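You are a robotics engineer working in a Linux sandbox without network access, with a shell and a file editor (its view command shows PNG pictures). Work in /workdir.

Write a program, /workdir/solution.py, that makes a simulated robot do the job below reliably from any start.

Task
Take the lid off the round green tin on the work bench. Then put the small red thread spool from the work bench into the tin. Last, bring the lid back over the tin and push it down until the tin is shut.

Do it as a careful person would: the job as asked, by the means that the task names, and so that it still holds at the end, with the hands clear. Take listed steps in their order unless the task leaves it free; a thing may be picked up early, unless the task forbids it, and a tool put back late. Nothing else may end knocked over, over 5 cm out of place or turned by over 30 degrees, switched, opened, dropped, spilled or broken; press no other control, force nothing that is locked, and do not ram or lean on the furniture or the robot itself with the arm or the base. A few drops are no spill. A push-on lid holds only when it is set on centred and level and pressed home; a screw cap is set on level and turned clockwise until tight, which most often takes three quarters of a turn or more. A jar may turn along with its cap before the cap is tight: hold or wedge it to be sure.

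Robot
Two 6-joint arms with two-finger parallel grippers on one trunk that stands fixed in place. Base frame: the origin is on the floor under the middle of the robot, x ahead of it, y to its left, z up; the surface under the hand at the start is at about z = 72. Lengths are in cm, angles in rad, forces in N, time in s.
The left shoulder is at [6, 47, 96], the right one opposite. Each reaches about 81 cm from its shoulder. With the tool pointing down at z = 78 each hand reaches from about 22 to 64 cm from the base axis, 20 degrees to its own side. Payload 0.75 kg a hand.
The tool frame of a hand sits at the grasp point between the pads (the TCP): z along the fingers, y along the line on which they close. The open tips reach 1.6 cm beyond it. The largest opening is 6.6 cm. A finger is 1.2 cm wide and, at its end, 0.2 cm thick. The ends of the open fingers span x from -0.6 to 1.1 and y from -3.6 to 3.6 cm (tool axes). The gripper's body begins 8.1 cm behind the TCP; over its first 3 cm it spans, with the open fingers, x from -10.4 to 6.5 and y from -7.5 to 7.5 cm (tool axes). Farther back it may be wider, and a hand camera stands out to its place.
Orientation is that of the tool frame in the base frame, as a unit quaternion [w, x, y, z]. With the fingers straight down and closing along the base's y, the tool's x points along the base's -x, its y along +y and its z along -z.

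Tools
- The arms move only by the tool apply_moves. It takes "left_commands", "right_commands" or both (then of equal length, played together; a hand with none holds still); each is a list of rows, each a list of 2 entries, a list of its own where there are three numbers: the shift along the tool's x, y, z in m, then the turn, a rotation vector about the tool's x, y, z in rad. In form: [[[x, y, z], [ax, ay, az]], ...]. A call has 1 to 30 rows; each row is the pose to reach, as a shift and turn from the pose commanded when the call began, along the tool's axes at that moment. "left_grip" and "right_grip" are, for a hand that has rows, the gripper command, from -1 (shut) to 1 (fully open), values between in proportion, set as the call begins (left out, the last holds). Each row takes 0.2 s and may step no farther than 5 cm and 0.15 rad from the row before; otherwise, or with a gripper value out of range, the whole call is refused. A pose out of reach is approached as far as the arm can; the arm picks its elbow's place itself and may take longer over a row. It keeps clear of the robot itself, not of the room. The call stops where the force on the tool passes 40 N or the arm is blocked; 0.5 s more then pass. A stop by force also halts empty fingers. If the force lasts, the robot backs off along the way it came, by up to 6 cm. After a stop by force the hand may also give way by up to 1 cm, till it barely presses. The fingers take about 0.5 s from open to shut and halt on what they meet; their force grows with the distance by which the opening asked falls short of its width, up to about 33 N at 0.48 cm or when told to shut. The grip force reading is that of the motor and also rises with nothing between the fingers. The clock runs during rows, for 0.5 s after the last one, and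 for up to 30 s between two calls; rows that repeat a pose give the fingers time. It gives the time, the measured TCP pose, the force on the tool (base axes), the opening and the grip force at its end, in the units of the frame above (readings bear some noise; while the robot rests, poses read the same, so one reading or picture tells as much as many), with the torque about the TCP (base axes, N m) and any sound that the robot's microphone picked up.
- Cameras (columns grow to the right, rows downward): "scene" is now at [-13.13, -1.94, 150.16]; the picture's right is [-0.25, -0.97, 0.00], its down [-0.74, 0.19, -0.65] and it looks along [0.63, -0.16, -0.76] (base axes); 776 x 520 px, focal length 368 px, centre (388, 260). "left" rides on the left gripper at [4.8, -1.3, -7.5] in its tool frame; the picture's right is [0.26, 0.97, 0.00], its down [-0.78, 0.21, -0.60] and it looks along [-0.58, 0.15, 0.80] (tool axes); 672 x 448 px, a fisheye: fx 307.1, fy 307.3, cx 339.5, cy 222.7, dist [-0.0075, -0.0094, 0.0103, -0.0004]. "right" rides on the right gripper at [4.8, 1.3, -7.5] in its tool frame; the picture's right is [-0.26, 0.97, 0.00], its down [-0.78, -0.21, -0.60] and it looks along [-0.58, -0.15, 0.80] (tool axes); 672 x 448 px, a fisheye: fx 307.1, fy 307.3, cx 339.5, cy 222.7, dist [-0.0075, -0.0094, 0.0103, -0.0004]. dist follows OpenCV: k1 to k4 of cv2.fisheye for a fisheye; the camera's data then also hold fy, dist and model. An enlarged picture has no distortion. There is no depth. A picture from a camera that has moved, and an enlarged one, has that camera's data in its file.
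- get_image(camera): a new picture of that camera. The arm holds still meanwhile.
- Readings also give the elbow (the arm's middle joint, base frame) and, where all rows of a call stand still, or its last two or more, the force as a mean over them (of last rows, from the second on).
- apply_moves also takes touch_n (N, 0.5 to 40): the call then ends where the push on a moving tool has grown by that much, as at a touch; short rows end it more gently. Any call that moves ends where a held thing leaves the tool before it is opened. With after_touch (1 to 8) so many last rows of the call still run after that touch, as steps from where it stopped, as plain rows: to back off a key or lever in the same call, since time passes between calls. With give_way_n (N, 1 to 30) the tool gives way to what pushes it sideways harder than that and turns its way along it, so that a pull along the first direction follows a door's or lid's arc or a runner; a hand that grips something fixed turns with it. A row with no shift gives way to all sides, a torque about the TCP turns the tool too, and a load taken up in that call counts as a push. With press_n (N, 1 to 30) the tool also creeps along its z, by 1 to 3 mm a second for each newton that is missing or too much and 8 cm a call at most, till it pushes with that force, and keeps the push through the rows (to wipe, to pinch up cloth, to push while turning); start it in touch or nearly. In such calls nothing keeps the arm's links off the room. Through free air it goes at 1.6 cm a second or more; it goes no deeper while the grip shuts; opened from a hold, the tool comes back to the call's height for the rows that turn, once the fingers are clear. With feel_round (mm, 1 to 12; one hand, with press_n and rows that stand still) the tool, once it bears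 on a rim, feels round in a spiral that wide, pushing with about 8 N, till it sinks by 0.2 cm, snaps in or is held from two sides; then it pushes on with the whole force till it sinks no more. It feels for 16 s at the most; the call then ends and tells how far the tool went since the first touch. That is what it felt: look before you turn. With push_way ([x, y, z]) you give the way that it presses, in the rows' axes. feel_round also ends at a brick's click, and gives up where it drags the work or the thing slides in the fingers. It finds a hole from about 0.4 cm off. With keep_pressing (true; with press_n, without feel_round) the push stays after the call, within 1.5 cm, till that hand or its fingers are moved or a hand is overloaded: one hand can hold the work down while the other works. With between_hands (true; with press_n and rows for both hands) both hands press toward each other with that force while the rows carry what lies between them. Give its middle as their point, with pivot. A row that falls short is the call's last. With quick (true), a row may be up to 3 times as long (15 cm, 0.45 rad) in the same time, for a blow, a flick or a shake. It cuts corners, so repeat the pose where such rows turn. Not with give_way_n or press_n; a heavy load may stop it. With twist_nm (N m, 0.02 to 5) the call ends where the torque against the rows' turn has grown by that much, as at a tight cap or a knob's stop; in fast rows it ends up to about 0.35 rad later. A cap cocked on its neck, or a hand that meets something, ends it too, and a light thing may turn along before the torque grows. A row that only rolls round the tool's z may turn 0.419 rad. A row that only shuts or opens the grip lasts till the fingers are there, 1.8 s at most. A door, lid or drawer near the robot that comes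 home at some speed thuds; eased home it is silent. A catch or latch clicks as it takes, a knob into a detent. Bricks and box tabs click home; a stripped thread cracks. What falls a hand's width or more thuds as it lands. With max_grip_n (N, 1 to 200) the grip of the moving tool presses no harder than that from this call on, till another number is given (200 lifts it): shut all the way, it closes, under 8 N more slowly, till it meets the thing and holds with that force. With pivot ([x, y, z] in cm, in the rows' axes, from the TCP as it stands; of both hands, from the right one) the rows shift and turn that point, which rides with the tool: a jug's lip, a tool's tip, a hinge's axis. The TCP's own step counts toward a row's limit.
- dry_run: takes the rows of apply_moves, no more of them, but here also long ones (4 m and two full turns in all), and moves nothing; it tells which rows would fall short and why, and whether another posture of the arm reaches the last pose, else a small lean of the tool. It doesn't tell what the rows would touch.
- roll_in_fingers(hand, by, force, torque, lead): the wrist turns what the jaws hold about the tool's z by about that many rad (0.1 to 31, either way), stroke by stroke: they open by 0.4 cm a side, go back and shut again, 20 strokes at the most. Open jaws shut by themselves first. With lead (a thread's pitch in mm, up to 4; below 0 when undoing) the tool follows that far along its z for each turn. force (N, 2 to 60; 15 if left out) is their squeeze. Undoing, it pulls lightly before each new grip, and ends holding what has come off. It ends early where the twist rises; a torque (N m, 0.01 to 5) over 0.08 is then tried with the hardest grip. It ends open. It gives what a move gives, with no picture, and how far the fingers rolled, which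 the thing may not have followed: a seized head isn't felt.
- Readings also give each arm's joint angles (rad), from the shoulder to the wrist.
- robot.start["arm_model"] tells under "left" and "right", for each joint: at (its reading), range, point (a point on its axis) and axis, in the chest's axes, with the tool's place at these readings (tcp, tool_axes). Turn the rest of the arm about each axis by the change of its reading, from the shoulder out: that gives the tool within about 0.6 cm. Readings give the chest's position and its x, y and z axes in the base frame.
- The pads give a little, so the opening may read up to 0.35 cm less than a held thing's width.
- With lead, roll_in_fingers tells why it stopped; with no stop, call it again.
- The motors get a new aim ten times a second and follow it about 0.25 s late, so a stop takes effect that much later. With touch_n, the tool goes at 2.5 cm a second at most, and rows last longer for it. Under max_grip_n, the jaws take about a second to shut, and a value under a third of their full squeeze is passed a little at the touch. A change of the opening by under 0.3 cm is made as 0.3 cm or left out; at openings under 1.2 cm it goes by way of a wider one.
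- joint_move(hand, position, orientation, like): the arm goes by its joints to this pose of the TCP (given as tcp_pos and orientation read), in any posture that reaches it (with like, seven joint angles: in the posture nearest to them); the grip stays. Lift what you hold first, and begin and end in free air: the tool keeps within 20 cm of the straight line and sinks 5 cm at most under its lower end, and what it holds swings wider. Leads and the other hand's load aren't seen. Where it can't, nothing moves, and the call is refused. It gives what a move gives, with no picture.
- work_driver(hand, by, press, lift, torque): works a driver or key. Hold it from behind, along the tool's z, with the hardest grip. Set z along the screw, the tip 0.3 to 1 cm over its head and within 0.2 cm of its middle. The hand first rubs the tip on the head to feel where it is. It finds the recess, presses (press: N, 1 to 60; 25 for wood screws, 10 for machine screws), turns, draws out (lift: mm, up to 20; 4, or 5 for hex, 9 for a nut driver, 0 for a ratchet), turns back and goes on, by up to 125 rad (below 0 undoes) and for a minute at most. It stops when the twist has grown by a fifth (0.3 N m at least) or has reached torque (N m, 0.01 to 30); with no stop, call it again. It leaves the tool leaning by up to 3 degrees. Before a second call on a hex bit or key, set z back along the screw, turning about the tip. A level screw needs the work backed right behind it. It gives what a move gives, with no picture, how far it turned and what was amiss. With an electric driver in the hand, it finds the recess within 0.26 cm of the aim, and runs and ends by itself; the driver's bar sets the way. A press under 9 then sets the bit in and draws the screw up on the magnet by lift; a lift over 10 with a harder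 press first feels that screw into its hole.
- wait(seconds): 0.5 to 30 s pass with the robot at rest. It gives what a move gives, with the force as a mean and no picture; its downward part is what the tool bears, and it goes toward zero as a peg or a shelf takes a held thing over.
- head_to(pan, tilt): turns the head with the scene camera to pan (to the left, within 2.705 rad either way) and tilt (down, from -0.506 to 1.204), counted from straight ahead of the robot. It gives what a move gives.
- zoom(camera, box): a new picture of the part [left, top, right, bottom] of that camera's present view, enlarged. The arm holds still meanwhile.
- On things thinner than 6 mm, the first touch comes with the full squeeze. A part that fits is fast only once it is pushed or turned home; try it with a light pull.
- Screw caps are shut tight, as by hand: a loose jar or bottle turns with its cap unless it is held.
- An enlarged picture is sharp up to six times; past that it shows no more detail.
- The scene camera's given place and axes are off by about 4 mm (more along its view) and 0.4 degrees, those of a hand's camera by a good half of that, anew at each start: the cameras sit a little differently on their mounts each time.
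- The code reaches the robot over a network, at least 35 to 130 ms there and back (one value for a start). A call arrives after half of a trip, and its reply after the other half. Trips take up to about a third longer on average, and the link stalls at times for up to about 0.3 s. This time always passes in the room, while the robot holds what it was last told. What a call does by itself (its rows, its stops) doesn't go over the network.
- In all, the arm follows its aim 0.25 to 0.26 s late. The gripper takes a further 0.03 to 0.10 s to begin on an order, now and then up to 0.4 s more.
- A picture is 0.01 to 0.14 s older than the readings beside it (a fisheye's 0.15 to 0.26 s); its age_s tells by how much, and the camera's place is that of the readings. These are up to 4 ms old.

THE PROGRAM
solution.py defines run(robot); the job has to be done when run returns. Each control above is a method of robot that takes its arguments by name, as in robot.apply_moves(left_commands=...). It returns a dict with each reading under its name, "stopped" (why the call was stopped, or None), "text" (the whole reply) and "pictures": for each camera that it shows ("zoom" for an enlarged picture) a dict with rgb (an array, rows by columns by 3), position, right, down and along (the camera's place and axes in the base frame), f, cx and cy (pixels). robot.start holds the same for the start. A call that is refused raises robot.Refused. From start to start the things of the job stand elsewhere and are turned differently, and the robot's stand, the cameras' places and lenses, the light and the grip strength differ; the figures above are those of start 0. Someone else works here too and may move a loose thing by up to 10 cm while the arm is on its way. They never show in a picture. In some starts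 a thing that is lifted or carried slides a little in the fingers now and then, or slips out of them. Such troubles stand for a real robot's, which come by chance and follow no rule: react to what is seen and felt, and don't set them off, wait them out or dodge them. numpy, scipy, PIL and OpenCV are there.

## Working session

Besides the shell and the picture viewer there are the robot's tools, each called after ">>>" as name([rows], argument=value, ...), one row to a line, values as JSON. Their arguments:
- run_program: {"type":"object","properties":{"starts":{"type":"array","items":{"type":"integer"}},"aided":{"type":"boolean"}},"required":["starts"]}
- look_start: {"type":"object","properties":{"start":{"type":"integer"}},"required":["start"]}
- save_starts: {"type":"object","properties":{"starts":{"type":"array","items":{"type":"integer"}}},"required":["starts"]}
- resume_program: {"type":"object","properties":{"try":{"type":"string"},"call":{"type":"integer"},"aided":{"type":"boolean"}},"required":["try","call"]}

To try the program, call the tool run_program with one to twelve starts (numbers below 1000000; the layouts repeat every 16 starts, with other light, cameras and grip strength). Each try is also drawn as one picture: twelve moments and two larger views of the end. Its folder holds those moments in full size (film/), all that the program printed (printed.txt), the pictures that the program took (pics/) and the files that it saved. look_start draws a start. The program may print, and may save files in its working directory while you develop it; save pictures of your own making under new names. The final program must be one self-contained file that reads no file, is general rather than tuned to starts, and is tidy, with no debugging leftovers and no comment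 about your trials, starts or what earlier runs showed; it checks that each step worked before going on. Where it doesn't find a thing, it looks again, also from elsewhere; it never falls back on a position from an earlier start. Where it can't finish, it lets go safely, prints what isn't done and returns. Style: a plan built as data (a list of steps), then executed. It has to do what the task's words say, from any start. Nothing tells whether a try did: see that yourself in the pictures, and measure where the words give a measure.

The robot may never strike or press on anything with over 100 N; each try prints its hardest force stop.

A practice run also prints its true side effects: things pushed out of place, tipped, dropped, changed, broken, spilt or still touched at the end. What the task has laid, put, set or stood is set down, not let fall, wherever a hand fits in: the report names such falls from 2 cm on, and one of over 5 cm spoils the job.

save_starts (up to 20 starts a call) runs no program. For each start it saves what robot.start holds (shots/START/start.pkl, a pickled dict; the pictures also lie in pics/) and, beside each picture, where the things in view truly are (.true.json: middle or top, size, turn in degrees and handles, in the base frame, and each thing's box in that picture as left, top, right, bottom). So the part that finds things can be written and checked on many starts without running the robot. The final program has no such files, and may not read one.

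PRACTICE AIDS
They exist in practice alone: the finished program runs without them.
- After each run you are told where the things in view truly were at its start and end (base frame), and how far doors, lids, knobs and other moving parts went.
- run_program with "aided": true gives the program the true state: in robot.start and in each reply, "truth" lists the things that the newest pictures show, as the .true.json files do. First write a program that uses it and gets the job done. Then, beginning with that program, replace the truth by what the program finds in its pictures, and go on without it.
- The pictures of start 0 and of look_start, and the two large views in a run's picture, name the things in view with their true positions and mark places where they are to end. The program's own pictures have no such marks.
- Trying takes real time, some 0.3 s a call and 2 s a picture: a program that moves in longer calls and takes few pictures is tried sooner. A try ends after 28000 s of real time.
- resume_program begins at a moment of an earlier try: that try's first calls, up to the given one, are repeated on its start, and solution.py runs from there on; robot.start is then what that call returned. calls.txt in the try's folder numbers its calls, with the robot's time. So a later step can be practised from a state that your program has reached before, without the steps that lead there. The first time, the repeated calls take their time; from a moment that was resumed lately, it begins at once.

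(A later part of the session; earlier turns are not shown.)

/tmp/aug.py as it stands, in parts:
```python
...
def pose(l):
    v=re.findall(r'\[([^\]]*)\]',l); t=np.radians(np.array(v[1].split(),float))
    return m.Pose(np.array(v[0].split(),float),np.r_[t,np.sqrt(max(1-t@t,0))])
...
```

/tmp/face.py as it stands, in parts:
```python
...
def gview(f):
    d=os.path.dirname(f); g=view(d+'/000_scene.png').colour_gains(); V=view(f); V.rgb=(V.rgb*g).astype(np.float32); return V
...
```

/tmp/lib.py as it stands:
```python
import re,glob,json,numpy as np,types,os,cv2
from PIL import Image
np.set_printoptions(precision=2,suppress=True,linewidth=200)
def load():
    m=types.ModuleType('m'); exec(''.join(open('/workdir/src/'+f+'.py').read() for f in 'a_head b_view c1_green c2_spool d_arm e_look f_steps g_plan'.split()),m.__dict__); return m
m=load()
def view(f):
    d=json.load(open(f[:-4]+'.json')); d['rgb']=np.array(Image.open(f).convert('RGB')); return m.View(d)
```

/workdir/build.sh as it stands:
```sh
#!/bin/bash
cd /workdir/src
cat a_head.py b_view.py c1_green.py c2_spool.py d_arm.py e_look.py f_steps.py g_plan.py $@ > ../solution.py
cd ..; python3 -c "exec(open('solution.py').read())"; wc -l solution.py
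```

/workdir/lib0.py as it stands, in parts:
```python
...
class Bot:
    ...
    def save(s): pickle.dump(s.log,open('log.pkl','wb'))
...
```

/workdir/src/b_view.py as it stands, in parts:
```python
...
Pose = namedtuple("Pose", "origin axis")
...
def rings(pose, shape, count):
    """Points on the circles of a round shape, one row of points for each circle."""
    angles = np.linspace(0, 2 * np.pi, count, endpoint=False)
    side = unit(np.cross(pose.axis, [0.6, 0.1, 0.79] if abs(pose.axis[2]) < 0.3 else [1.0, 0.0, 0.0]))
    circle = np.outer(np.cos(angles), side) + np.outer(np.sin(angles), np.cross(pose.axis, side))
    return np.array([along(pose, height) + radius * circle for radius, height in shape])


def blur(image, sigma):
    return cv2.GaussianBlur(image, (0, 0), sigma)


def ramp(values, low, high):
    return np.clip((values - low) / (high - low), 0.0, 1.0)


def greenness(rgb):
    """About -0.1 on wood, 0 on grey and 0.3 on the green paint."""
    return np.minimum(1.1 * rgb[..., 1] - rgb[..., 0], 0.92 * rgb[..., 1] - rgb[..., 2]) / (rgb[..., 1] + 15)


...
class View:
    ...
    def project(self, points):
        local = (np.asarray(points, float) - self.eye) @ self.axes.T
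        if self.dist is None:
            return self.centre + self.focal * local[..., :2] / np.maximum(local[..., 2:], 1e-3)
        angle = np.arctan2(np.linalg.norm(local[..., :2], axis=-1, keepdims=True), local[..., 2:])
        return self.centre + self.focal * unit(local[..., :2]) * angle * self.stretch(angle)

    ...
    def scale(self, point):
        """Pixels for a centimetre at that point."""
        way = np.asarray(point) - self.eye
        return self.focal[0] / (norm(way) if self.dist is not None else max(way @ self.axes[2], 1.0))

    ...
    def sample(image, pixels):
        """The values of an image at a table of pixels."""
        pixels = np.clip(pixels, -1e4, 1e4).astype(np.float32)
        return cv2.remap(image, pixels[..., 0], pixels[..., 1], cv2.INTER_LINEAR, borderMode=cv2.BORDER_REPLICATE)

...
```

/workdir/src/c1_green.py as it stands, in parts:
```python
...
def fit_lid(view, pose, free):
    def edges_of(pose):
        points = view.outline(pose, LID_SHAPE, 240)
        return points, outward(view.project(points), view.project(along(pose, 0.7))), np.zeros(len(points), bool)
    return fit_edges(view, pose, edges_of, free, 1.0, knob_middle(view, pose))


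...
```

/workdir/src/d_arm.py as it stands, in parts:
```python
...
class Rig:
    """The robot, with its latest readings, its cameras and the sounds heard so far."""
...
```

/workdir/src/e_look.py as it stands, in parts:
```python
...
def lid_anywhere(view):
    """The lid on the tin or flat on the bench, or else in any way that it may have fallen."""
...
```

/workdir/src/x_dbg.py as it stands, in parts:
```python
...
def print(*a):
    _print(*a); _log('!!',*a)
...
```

```bash
cd /workdir; cat > /tmp/face3.py <<'E'
import sys;sys.path.insert(0,'/tmp')
from face import *
def stats(V,pose):
    sc=V.scale(m.BENCH_MIDDLE); green = m.ramp(m.greenness(m.blur(V.rgb, max(0.15 * sc, 0.8))), 0.0, 0.12).astype(np.float32)
    p=V.sample(green,V.project(m.rings(pose,[(0.3, 3.15), (0.55, 3.15), (3.5, 1.55), (6.0, 1.55), (7.7, 1.55), (9.2, 1.55)],36)))>.8
    return p[:2].mean().round(2),p[2:].mean().round(2)
out=[];ims=[]
for d in sorted(glob.glob('/workdir/shots/6*')):
    V=gview(d+'/pics/000_scene.png'); F=m.fit_lid(V,m.Pose(np.array([38.2,.7,79.1]),m.UP),2); G=m.lid_anywhere(V)
    s=pickle.load(open(d+'/start.pkl','rb')); rig=m.Rig(types.SimpleNamespace(start=s))
    print(d[-4:],round(F.score,2),*stats(V,F.pose),round(G.score,2),rig.gains['scene'],[a.camera_error for a in rig.arms])
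    c=V.project(F.pose.origin).astype(int); ims.append(cv2.resize(np.clip(V.rgb[c[1]-55:c[1]+65,c[0]-60:c[0]+60],0,255).astype(np.uint8),None,fx=2,fy=2))
Image.fromarray(np.vstack([np.hstack(ims[i:i+5]) for i in range(0,20,5)])).save('/tmp/med.png')
E
python3 /tmp/face3.py
```

```text
ts/6 0.06 1.0 0.5 0.59 [0.98 1.   0.98] [array([-0.01, -0.05, -0.15]), array([ 0.23,  0.13, -0.28])]
6000 0.49 0.0 0.76 0.5 [1.   1.   0.97] [array([ 0.09, -0.11,  0.03]), array([0.26, 0.17, 0.1 ])]
6016 0.62 0.03 0.85 0.65 [1.03 1.   0.95] [array([-0.21,  0.04,  0.17]), array([0.13, 0.13, 0.09])]
6032 0.68 0.0 0.85 0.69 [0.99 1.   0.99] [array([ 0.03, -0.06, -0.29]), array([ 0.16, -0.11,  0.24])]
6048 0.59 0.0 0.78 0.59 [1.05 1.   0.92] [array([-0.26, -0.01, -0.11]), array([0.23, 0.03, 0.02])]
6064 0.69 0.0 0.81 0.71 [0.97 1.   0.99] [array([ 0.21,  0.03, -0.3 ]), array([ 0.43, -0.11,  0.14])]
6080 0.73 0.0 0.97 0.73 [0.99 1.   1.  ] [array([ 0.26, -0.12, -0.39]), array([ 0.44,  0.02, -0.23])]
6096 0.55 0.0 0.83 0.56 [0.96 1.   1.01] [array([-0.15,  0.06, -0.05]), array([ 0.12, -0.05,  0.33])]
6112 0.72 0.0 0.9 0.72 [1.01 1.   0.84] [array([-0.15,  0.04,  0.18]), array([ 0.35, -0.06,  0.22])]
6128 0.64 0.0 0.9 0.64 [0.96 1.   0.98] [array([-0.11,  0.22, -0.12]), array([0.07, 0.08, 0.39])]
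6144 0.58 0.06 0.91 0.59 [1.02 1.   0.96] [array([ 0.17,  0.02, -0.01]), array([ 0.54,  0.2 , -0.12])]
6160 0.67 0.0 0.88 0.67 [0.95 1.   1.03] [array([-0.08, -0.04,  0.12]), array([ 0.25, -0.03, -0.2 ])]
6176 0.6 0.07 0.93 0.6 [0.99 1.   0.95] [array([ 0.15,  0.25, -0.14]), array([ 0.25, -0.02,  0.15])]
6192 0.63 0.07 0.96 0.64 [1.02 1.   0.94] [array([-0.51,  0.08,  0.19]), array([0.29, 0.05, 0.01])]
6208 0.64 0.0 0.9 0.64 [1.02 1.   0.96] [array([-0.23, -0.17,  0.19]), array([-0.16, -0.38,  0.46])]
6224 0.68 0.0 0.81 0.68 [1.02 1.   0.92] [array([-0.1 , -0.24, -0.07]), array([-0.02, -0.07,  0.52])]
6240 0.54 0.0 0.76 0.53 [1.   1.   0.93] [array([-0.  ,  0.41, -0.06]), array([ 0.24, -0.07, -0.47])]
6256 0.71 0.0 0.82 0.71 [0.94 1.   0.98] [array([-0.19, -0.03,  0.2 ]), array([ 0.23, -0.03,  0.43])]
6272 0.66 0.06 0.87 0.67 [0.97 1.   1.  ] [array([-0.31,  0.07, -0.21]), array([ 0.3 , -0.01, -0.29])]
6288 0.65 0.1 0.89 0.65 [1.01 1.   0.94] [array([-0.28,  0.  ,  0.02]), array([ 0.13, -0.16, -0.04])]
6304 0.68 0.0 0.9 0.65 [0.97 1.   1.  ] [array([ 0.13,  0.12, -0.15]), array([ 0.31,  0.01, -0.2 ])]
```

View /tmp/med.png

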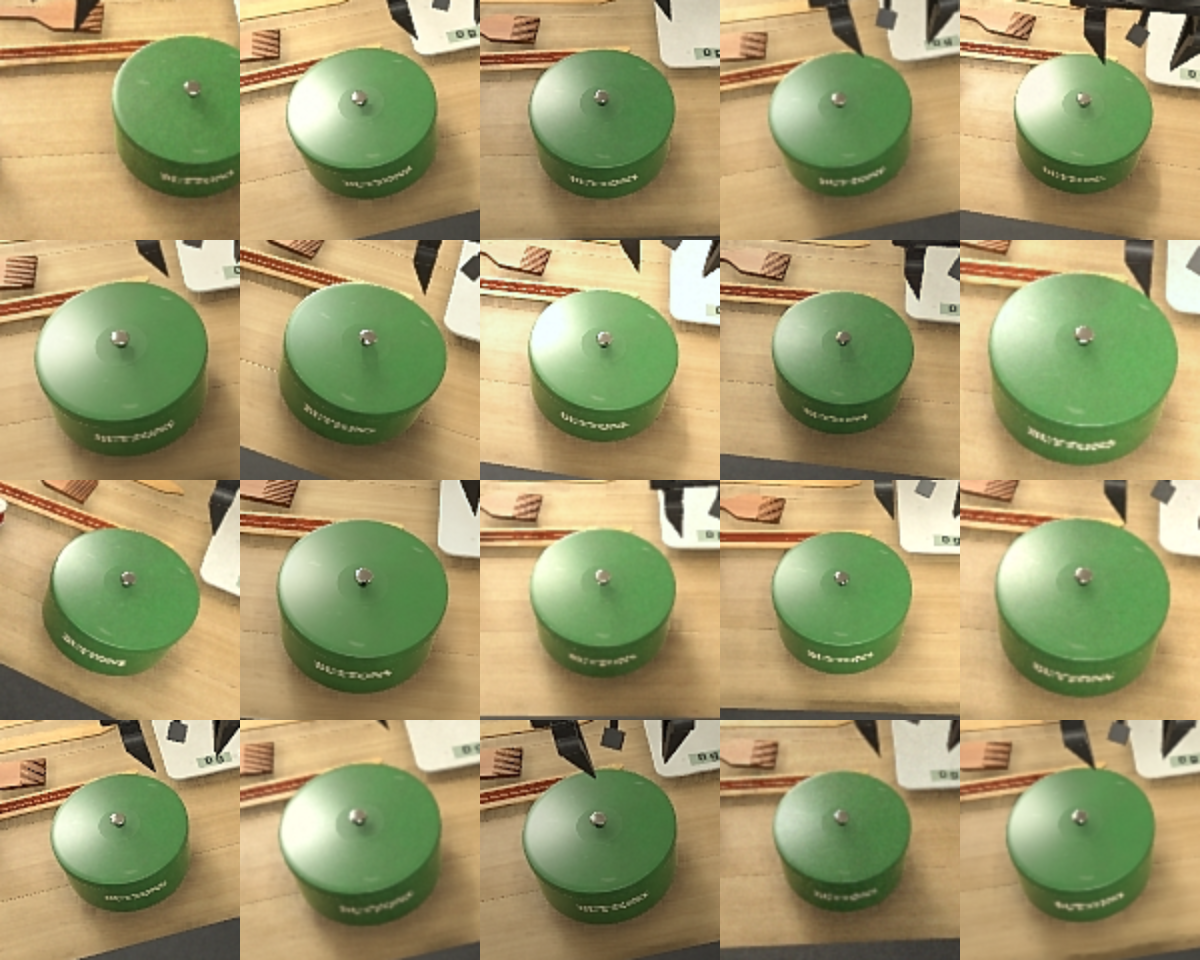

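```bash
cd /workdir; grep -h 'knob in hand' runs/031*/dbg.txt | sed -E 's/.*hand \[([^]]*)\].*/\1/' | python3 -c "
import sys,numpy as np
X=np.loadtxt(sys.stdin); print(len(X),np.percentile(X,[0,5,50,95,100],axis=0).round(2))"; ./build.sh x_dbg.py
```

```text
70 [[ 0.18 -0.08  0.24]
 [ 0.25 -0.05  0.29]
 [ 0.46 -0.02  0.56]
 [ 0.62  0.04  0.88]
 [ 0.63  0.14  1.16]]
1433 solution.py
```

>>> run_program(starts=[115,118,119,120,121,122,123,124,125,126,127,128], aided=true)

```text
start 115: the program ran to its end; ended at 120 s after 96 calls; force stops 0; side effects: none; picture: runs/033_start115/film.png
truly, at the start (base frame, cm): biscuit tin middle [43.5, -0.8, 76.2], turned -84.0 degrees; thread spool middle [45.8, 16.1, 74.1], turned 55.0 degrees; lid middle [43.5, -0.8, 80.8], turned -84.0 degrees; kitchen scale tare button middle [60.4, -22.6, 73.9], slid to -0.0 (shut 0.0, open 0.2)
truly, at the end (base frame, cm): biscuit tin middle [43.4, -0.7, 76.2], turned -84.0 degrees; thread spool middle [42.5, 0.2, 74.5], turned 43.0 degrees; long wound shuttle middle [55.3, 23.6, 72.7], turned -82.0 degrees
truly, parts that move: kitchen scale tare button slides from 0 (shut) to 2 (open) mm: -0 at the start, -0 to -0 on the way, -0 at the end; top left pedestal drawer slides from 0 (shut) to 425 (open) mm: 0 at the start, 0 to 0 on the way, 0 at the end; second left pedestal drawer slides from 0 (shut) to 425 (open) mm: 0 at the start, 0 to 0 on the way, 0 at the end; top right pedestal drawer slides from 0 (shut) to 425 (open) mm: 0 at the start, 0 to 0 on the way, 0 at the end; second right pedestal drawer slides from 0 (shut) to 425 (open) mm: 0 at the start, 0 to 0 on the way, 0 at the end
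Done: the spool is in the tin and the tin is shut.

start 118: the program ran to its end; ended at 150 s after 119 calls; force stops 0; side effects: none; picture: runs/033_start118/film.png
truly, at the start (base frame, cm): biscuit tin middle [39.5, -7.4, 76.2], turned -87.0 degrees; thread spool middle [35.7, 19.2, 74.1], turned 26.0 degrees; lid middle [39.5, -7.4, 80.8], turned -87.0 degrees; kitchen scale tare button middle [55.0, -30.2, 73.9], slid to -0.0 (shut 0.0, open 0.2)
truly, at the end (base frame, cm): biscuit tin middle [39.5, -7.5, 76.2], turned -87.0 degrees; thread spool middle [39.0, -7.7, 74.5], turned 27.0 degrees; lid middle [39.5, -7.5, 80.8], turned -85.0 degrees; kitchen scale tare button middle [55.0, -30.2, 73.9], slid to -0.0 (shut 0.0, open 0.2); threading hook middle [59.5, 36.5, 72.4], turned -75.0 degrees
truly, parts that move: kitchen scale tare button slides from 0 (shut) to 2 (open) mm: -0 at the start, -0 to -0 on the way, -0 at the end; top right pedestal drawer slides from 0 (shut) to 425 (open) mm: 0 at the start, 0 to 0 on the way, 0 at the end; second left pedestal drawer slides from 0 (shut) to 425 (open) mm: 0 at the start, 0 to 0 on the way, 0 at the end
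Done: the spool is in the tin and the tin is shut.

start 119: the program ran to its end; ended at 160 s after 120 calls; force stops 0; side effects: none; picture: runs/033_start119/film.png
truly, at the start (base frame, cm): biscuit tin middle [46.3, -7.1, 76.2], turned -91.0 degrees; thread spool middle [36.6, 19.6, 74.1], turned 5.0 degrees; lid middle [46.3, -7.1, 80.8], turned -91.0 degrees; long wound shuttle middle [61.4, 15.5, 72.7], turned -90.0 degrees; weaving comb middle [69.5, 12.6, 72.5], turned -98.0 degrees
truly, at the end (base frame, cm): biscuit tin middle [46.4, -7.3, 76.2], turned -91.0 degrees; thread spool middle [46.4, -7.3, 74.5], turned -5.0 degrees; lid middle [46.4, -7.3, 80.8], turned -91.0 degrees; kitchen scale tare button middle [60.2, -30.9, 73.9], slid to -0.0 (shut 0.0, open 0.2)
truly, parts that move: kitchen scale tare button slides from 0 (shut) to 2 (open) mm: -0 at the start, -0 to -0 on the way, -0 at the end; top left pedestal drawer slides from 0 (shut) to 425 (open) mm: 0 at the start, 0 to 0 on the way, 0 at the end; second left pedestal drawer slides from 0 (shut) to 425 (open) mm: 0 at the start, 0 to 0 on the way, 0 at the end; top right pedestal drawer slides from 0 (shut) to 425 (open) mm: 0 at the start, 0 to 0 on the way, 0 at the end; second right pedestal drawer slides from 0 (shut) to 425 (open) mm: 0 at the start, 0 to 0 on the way, 0 at the end
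Done: the spool is in the tin and the tin is shut.

start 120: the program ran to its end; ended at 159 s after 124 calls; force stops 0; side effects: none; picture: runs/033_start120/film.png
truly, at the start (base frame, cm): biscuit tin middle [41.9, -11.7, 76.2], turned -92.0 degrees; thread spool middle [34.6, 12.2, 74.1], turned -22.0 degrees; lid middle [41.9, -11.7, 80.8], turned -92.0 degrees; long wound shuttle middle [57.3, 10.7, 72.7], turned -91.0 degrees; weaving comb middle [65.3, 7.6, 72.5], turned -99.0 degrees
truly, at the end (base frame, cm): biscuit tin middle [41.9, -11.4, 76.2], turned -92.0 degrees; thread spool middle [41.9, -11.6, 74.5], turned -30.0 degrees; lid middle [41.9, -11.4, 80.8], turned -92.0 degrees; kitchen scale tare button middle [55.3, -35.8, 73.9], slid to -0.0 (shut 0.0, open 0.2)
truly, parts that move: kitchen scale tare button slides from 0 (shut) to 2 (open) mm: -0 at the start, -0 to -0 on the way, -0 at the end; top left pedestal drawer slides from 0 (shut) to 425 (open) mm: 0 at the start, 0 to 0 on the way, 0 at the end; top right pedestal drawer slides from 0 (shut) to 425 (open) mm: 0 at the start, 0 to 0 on the way, 0 at the end
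Done: the spool is in the tin and the tin is shut.

start 121: the program ran to its end; ended at 137 s after 115 calls; force stops 0; side effects: none; picture: runs/033_start121/film.png
truly, at the start (base frame, cm): biscuit tin middle [40.9, -0.8, 76.2], turned -87.0 degrees; thread spool middle [29.8, 16.4, 74.1], turned 155.0 degrees; lid middle [40.9, -0.8, 80.8], turned -87.0 degrees; long wound shuttle middle [54.3, 22.8, 72.7], turned -86.0 degrees; weaving comb middle [62.6, 20.5, 72.5], turned -94.0 degrees
truly, at the end (base frame, cm): biscuit tin middle [40.8, -1.0, 76.2], turned -87.0 degrees; thread spool middle [39.4, 0.0, 74.5], turned 155.0 degrees; long wound shuttle middle [54.3, 22.8, 72.7], turned -86.0 degrees; kitchen scale tare button middle [56.4, -23.6, 73.9], slid to -0.0 (shut 0.0, open 0.2); threading hook middle [60.9, 43.1, 72.4], turned -75.0 degrees
truly, parts that move: kitchen scale tare button slides from 0 (shut) to 2 (open) mm: -0 at the start, -0 to -0 on the way, -0 at the end; top left pedestal drawer slides from 0 (shut) to 425 (open) mm: 0 at the start, 0 to 0 on the way, 0 at the end; top right pedestal drawer slides from 0 (shut) to 425 (open) mm: 0 at the start, 0 to 0 on the way, 0 at the end; second right pedestal drawer slides from 0 (shut) to 425 (open) mm: 0 at the start, 0 to 0 on the way, 0 at the end
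Trying to shut the tin: the lid slipped out of the fingers.
Done: the spool is in the tin and the tin is shut.

start 122: the program ran to its end; ended at 158 s after 124 calls; force stops 0; side effects: none; picture: runs/033_start122/film.png
truly, at the start (base frame, cm): biscuit tin middle [45.5, -10.1, 76.2], turned -89.0 degrees; thread spool middle [35.8, 15.0, 74.1], turned -117.0 degrees; lid middle [45.5, -10.1, 80.8], turned -89.0 degrees; long wound shuttle middle [59.4, 13.2, 72.7], turned -87.0 degrees
truly, at the end (base frame, cm): biscuit tin middle [45.3, -10.2, 76.2], turned -89.0 degrees; thread spool middle [45.6, -10.4, 74.5], turned -127.0 degrees; lid middle [45.3, -10.2, 80.8], turned -88.0 degrees; kitchen scale tare button middle [60.4, -33.3, 73.9], slid to -0.0 (shut 0.0, open 0.2)
truly, parts that move: kitchen scale tare button slides from 0 (shut) to 2 (open) mm: -0 at the start, -0 to -0 on the way, -0 at the end; top left pedestal drawer slides from 0 (shut) to 425 (open) mm: 0 at the start, 0 to 0 on the way, 0 at the end; second left pedestal drawer slides from 0 (shut) to 425 (open) mm: 0 at the start, 0 to 0 on the way, 0 at the end; top right pedestal drawer slides from 0 (shut) to 425 (open) mm: 0 at the start, 0 to 0 on the way, 0 at the end; second right pedestal drawer slides from 0 (shut) to 425 (open) mm: 0 at the start, 0 to 0 on the way, 0 at the end
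Done: the spool is in the tin and the tin is shut.

start 123: the program ran to its end; ended at 148 s after 118 calls; force stops 0; side effects: none; picture: runs/033_start123/film.png
truly, at the start (base frame, cm): biscuit tin middle [37.1, -1.8, 76.2], turned -90.0 degrees; thread spool middle [30.0, 12.2, 74.1], turned 120.0 degrees; lid middle [37.1, -1.8, 80.8], turned -90.0 degrees; long wound shuttle middle [51.4, 21.3, 72.7], turned -88.0 degrees; kitchen scale tare button middle [51.6, -25.2, 73.9], slid to -0.0 (shut 0.0, open 0.2); weaving comb middle [59.6, 18.6, 72.5], turned -97.0 degrees; kitchen scale middle [60.2, -19.6, 72.9], turned -90.0 degrees; pick-up stick middle [67.1, 22.8, 72.2], turned -92.0 degrees
truly, at the end (base frame, cm): biscuit tin middle [36.9, -1.8, 76.2], turned -90.0 degrees; thread spool middle [36.2, -0.9, 74.5], turned 117.0 degrees; kitchen scale tare button middle [51.6, -25.2, 73.9], slid to -0.0 (shut 0.0, open 0.2); long wound shuttle middle [51.4, 21.3, 72.7], turned -88.0 degrees; threading hook middle [58.8, 41.3, 72.4], turned -78.0 degrees; lid middle [36.9, -1.8, 80.8], turned -89.0 degrees
truly, parts that move: kitchen scale tare button slides from 0 (shut) to 2 (open) mm: -0 at the start, -0 to -0 on the way, -0 at the end
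Trying to shut the tin: the lid slipped out of the fingers.
Done: the spool is in the tin and the tin is shut.

start 124: the program ran to its end; ended at 128 s after 108 calls; force stops 0; side effects: none; picture: runs/033_start124/film.png
truly, at the start (base frame, cm): biscuit tin middle [41.6, -6.5, 76.2], turned -94.0 degrees; thread spool middle [44.8, 22.0, 74.1], turned -17.0 degrees; lid middle [41.6, -6.5, 80.8], turned -94.0 degrees; kitchen scale tare button middle [54.2, -31.1, 73.9], slid to -0.0 (shut 0.0, open 0.2); kitchen scale middle [63.2, -26.2, 72.9], turned -94.0 degrees; long wound shuttle middle [57.8, 15.3, 72.7], turned -93.0 degrees
truly, at the end (base frame, cm): biscuit tin middle [41.5, -6.5, 76.2], turned -94.0 degrees; thread spool middle [40.1, -3.9, 74.5], turned -43.0 degrees; kitchen scale tare button middle [54.2, -31.1, 73.9], slid to -0.0 (shut 0.0, open 0.2); lid middle [41.5, -6.5, 80.8], turned -95.0 degrees
truly, parts that move: kitchen scale tare button slides from 0 (shut) to 2 (open) mm: -0 at the start, -0 to -0 on the way, -0 at the end; top left pedestal drawer slides from 0 (shut) to 425 (open) mm: 0 at the start, 0 to 0 on the way, 0 at the end; second left pedestal drawer slides from 0 (shut) to 425 (open) mm: 0 at the start, 0 to 0 on the way, 0 at the end
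Trying to put the spool into the tin: the spool has moved.
Done: the spool is in the tin and the tin is shut.

start 125: the program ran to its end; ended at 120 s after 97 calls; force stops 0; side effects: none; picture: runs/033_start125/film.png
truly, at the start (base frame, cm): biscuit tin middle [40.1, -6.5, 76.2], turned -95.0 degrees; thread spool middle [42.6, 9.5, 74.1], turned -115.0 degrees; lid middle [40.1, -6.5, 80.8], turned -95.0 degrees; kitchen scale tare button middle [52.5, -31.1, 73.9], slid to -0.0 (shut 0.0, open 0.2); kitchen scale middle [61.6, -26.3, 72.9], turned -95.0 degrees; long wound shuttle middle [56.4, 15.3, 72.7], turned -93.0 degrees
truly, at the end (base frame, cm): biscuit tin middle [40.2, -6.5, 76.2], turned -95.0 degrees; thread spool middle [39.7, -5.2, 74.5], turned -126.0 degrees; kitchen scale tare button middle [52.5, -31.1, 73.9], slid to -0.0 (shut 0.0, open 0.2); lid middle [40.2, -6.5, 80.8], turned -94.0 degrees
truly, parts that move: kitchen scale tare button slides from 0 (shut) to 2 (open) mm: -0 at the start, -0 to -0 on the way, -0 at the end; top left pedestal drawer slides from 0 (shut) to 425 (open) mm: 0 at the start, 0 to 0 on the way, 0 at the end
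Done: the spool is in the tin and the tin is shut.

start 126: the program ran to its end; ended at 167 s after 134 calls; force stops 0; side effects: none; picture: runs/033_start126/film.png
truly, at the start (base frame, cm): biscuit tin middle [46.5, -7.9, 76.2], turned -84.0 degrees; thread spool middle [46.0, 16.6, 74.1], turned 153.0 degrees; lid middle [46.5, -7.9, 80.8], turned -84.0 degrees; long wound shuttle middle [58.5, 16.5, 72.7], turned -82.0 degrees; weaving comb middle [66.9, 14.7, 72.5], turned -91.0 degrees; threading hook middle [63.8, 37.1, 72.4], turned -72.0 degrees; kitchen scale tare button middle [63.4, -29.7, 73.9], slid to -0.0 (shut 0.0, open 0.2)
truly, at the end (base frame, cm): biscuit tin middle [46.5, -8.0, 76.2], turned -84.0 degrees; thread spool middle [46.5, -7.7, 74.5], turned 141.0 degrees; lid middle [46.5, -8.0, 80.8], turned -83.0 degrees
truly, parts that move: kitchen scale tare button slides from 0 (shut) to 2 (open) mm: -0 at the start, -0 to -0 on the way, -0 at the end; top left pedestal drawer slides from 0 (shut) to 425 (open) mm: 0 at the start, 0 to 0 on the way, 0 at the end; top right pedestal drawer slides from 0 (shut) to 425 (open) mm: 0 at the start, 0 to 0 on the way, 0 at the end; second right pedestal drawer slides from 0 (shut) to 425 (open) mm: 0 at the start, 0 to 0 on the way, 0 at the end; second left pedestal drawer slides from 0 (shut) to 425 (open) mm: 0 at the start, 0 to 0 on the way, 0 at the end
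Trying to put the spool into the tin: the hand's camera does not show the spool.
Done: the spool is in the tin and the tin is shut.

start 127: the program ran to its end; ended at 130 s after 108 calls; force stops 0; side effects: none; picture: runs/033_start127/film.png
truly, at the start (base frame, cm): biscuit tin middle [38.6, -4.3, 76.2], turned -89.0 degrees; thread spool middle [29.2, 20.4, 74.1], turned 28.0 degrees; lid middle [38.6, -4.3, 80.8], turned -89.0 degrees; long wound shuttle middle [52.5, 19.1, 72.7], turned -87.0 degrees; weaving comb middle [60.7, 16.6, 72.5], turned -96.0 degrees
truly, at the end (base frame, cm): biscuit tin middle [38.7, -4.2, 76.2], turned -88.0 degrees; thread spool middle [38.3, -3.1, 74.5], turned 31.0 degrees; kitchen scale tare button middle [53.6, -27.4, 73.9], slid to -0.0 (shut 0.0, open 0.2); lid middle [38.7, -4.2, 80.8], turned -86.0 degrees; long wound shuttle middle [52.5, 19.1, 72.7], turned -87.0 degrees; threading hook middle [59.5, 39.2, 72.4], turned -77.0 degrees
truly, parts that move: kitchen scale tare button slides from 0 (shut) to 2 (open) mm: -0 at the start, -0 to -0 on the way, -0 at the end
Trying to put the spool into the tin: the spool has moved.
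Done: the spool is in the tin and the tin is shut.

start 128: the program ran to its end; ended at 121 s after 96 calls; force stops 0; side effects: none; picture: runs/033_start128/film.png
truly, at the start (base frame, cm): biscuit tin middle [38.2, 0.7, 76.2], turned -90.0 degrees; thread spool middle [46.4, 23.2, 74.1], turned 87.0 degrees; lid middle [38.2, 0.7, 80.8], turned -90.0 degrees; kitchen scale tare button middle [52.7, -22.7, 73.9], slid to -0.0 (shut 0.0, open 0.2); long wound shuttle middle [52.5, 23.8, 72.7], turned -88.0 degrees; kitchen scale middle [61.3, -17.1, 72.9], turned -90.0 degrees; weaving comb middle [60.7, 21.1, 72.5], turned -97.0 degrees; pick-up stick middle [68.2, 25.3, 72.2], turned -92.0 degrees; threading hook middle [59.9, 43.7, 72.4], turned -78.0 degrees
truly, at the end (base frame, cm): biscuit tin middle [38.3, 0.7, 76.2], turned -90.0 degrees; thread spool middle [37.9, 0.9, 74.5], turned 62.0 degrees; kitchen scale tare button middle [52.7, -22.7, 73.9], slid to -0.0 (shut 0.0, open 0.2); long wound shuttle middle [52.5, 23.8, 72.7], turned -88.0 degrees; threading hook middle [59.9, 43.7, 72.4], turned -78.0 degrees
truly, parts that move: kitchen scale tare button slides from 0 (shut) to 2 (open) mm: -0 at the start, -0 to -0 on the way, -0 at the end
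Done: the spool is in the tin and the tin is shut.
```

```bash
cd /workdir && cat build.sh && ls && wc -l src/*.py
```

```text
#!/bin/bash
cd /workdir/src
cat a_head.py b_view.py c1_green.py c2_spool.py d_arm.py e_look.py f_steps.py g_plan.py $@ > ../solution.py
cd ..; python3 -c "exec(open('solution.py').read())"; wc -l solution.py
an1.py
an2.py
an3.py
an4.py
an5.py
an6.py
build.sh
exp.py
lib0.py
mont.py
pics
runs
shots
show.sh
sol_keep.py
sol_v022.py
sol_v029.py
solution.py
src
src_v022
src_v028
start0
summ.py
t1.py
t10.py
t11.py
t12.py
t13.py
t14.py
t2.py
t3.py
t4.py
t5.py
t6.py
t7.py
t8.py
t9.py
vt.py
   65 src/a_head.py
  138 src/b_view.py
  174 src/c1_green.py
  100 src/c2_spool.py
  239 src/d_arm.py
  164 src/e_look.py
  399 src/f_steps.py
   79 src/g_plan.py
    1 src/st2.py
   75 src/x_dbg.py
   12 src/y_drop.py
    7 src/y_exp.py
   16 src/y_near.py
 1469 total
```

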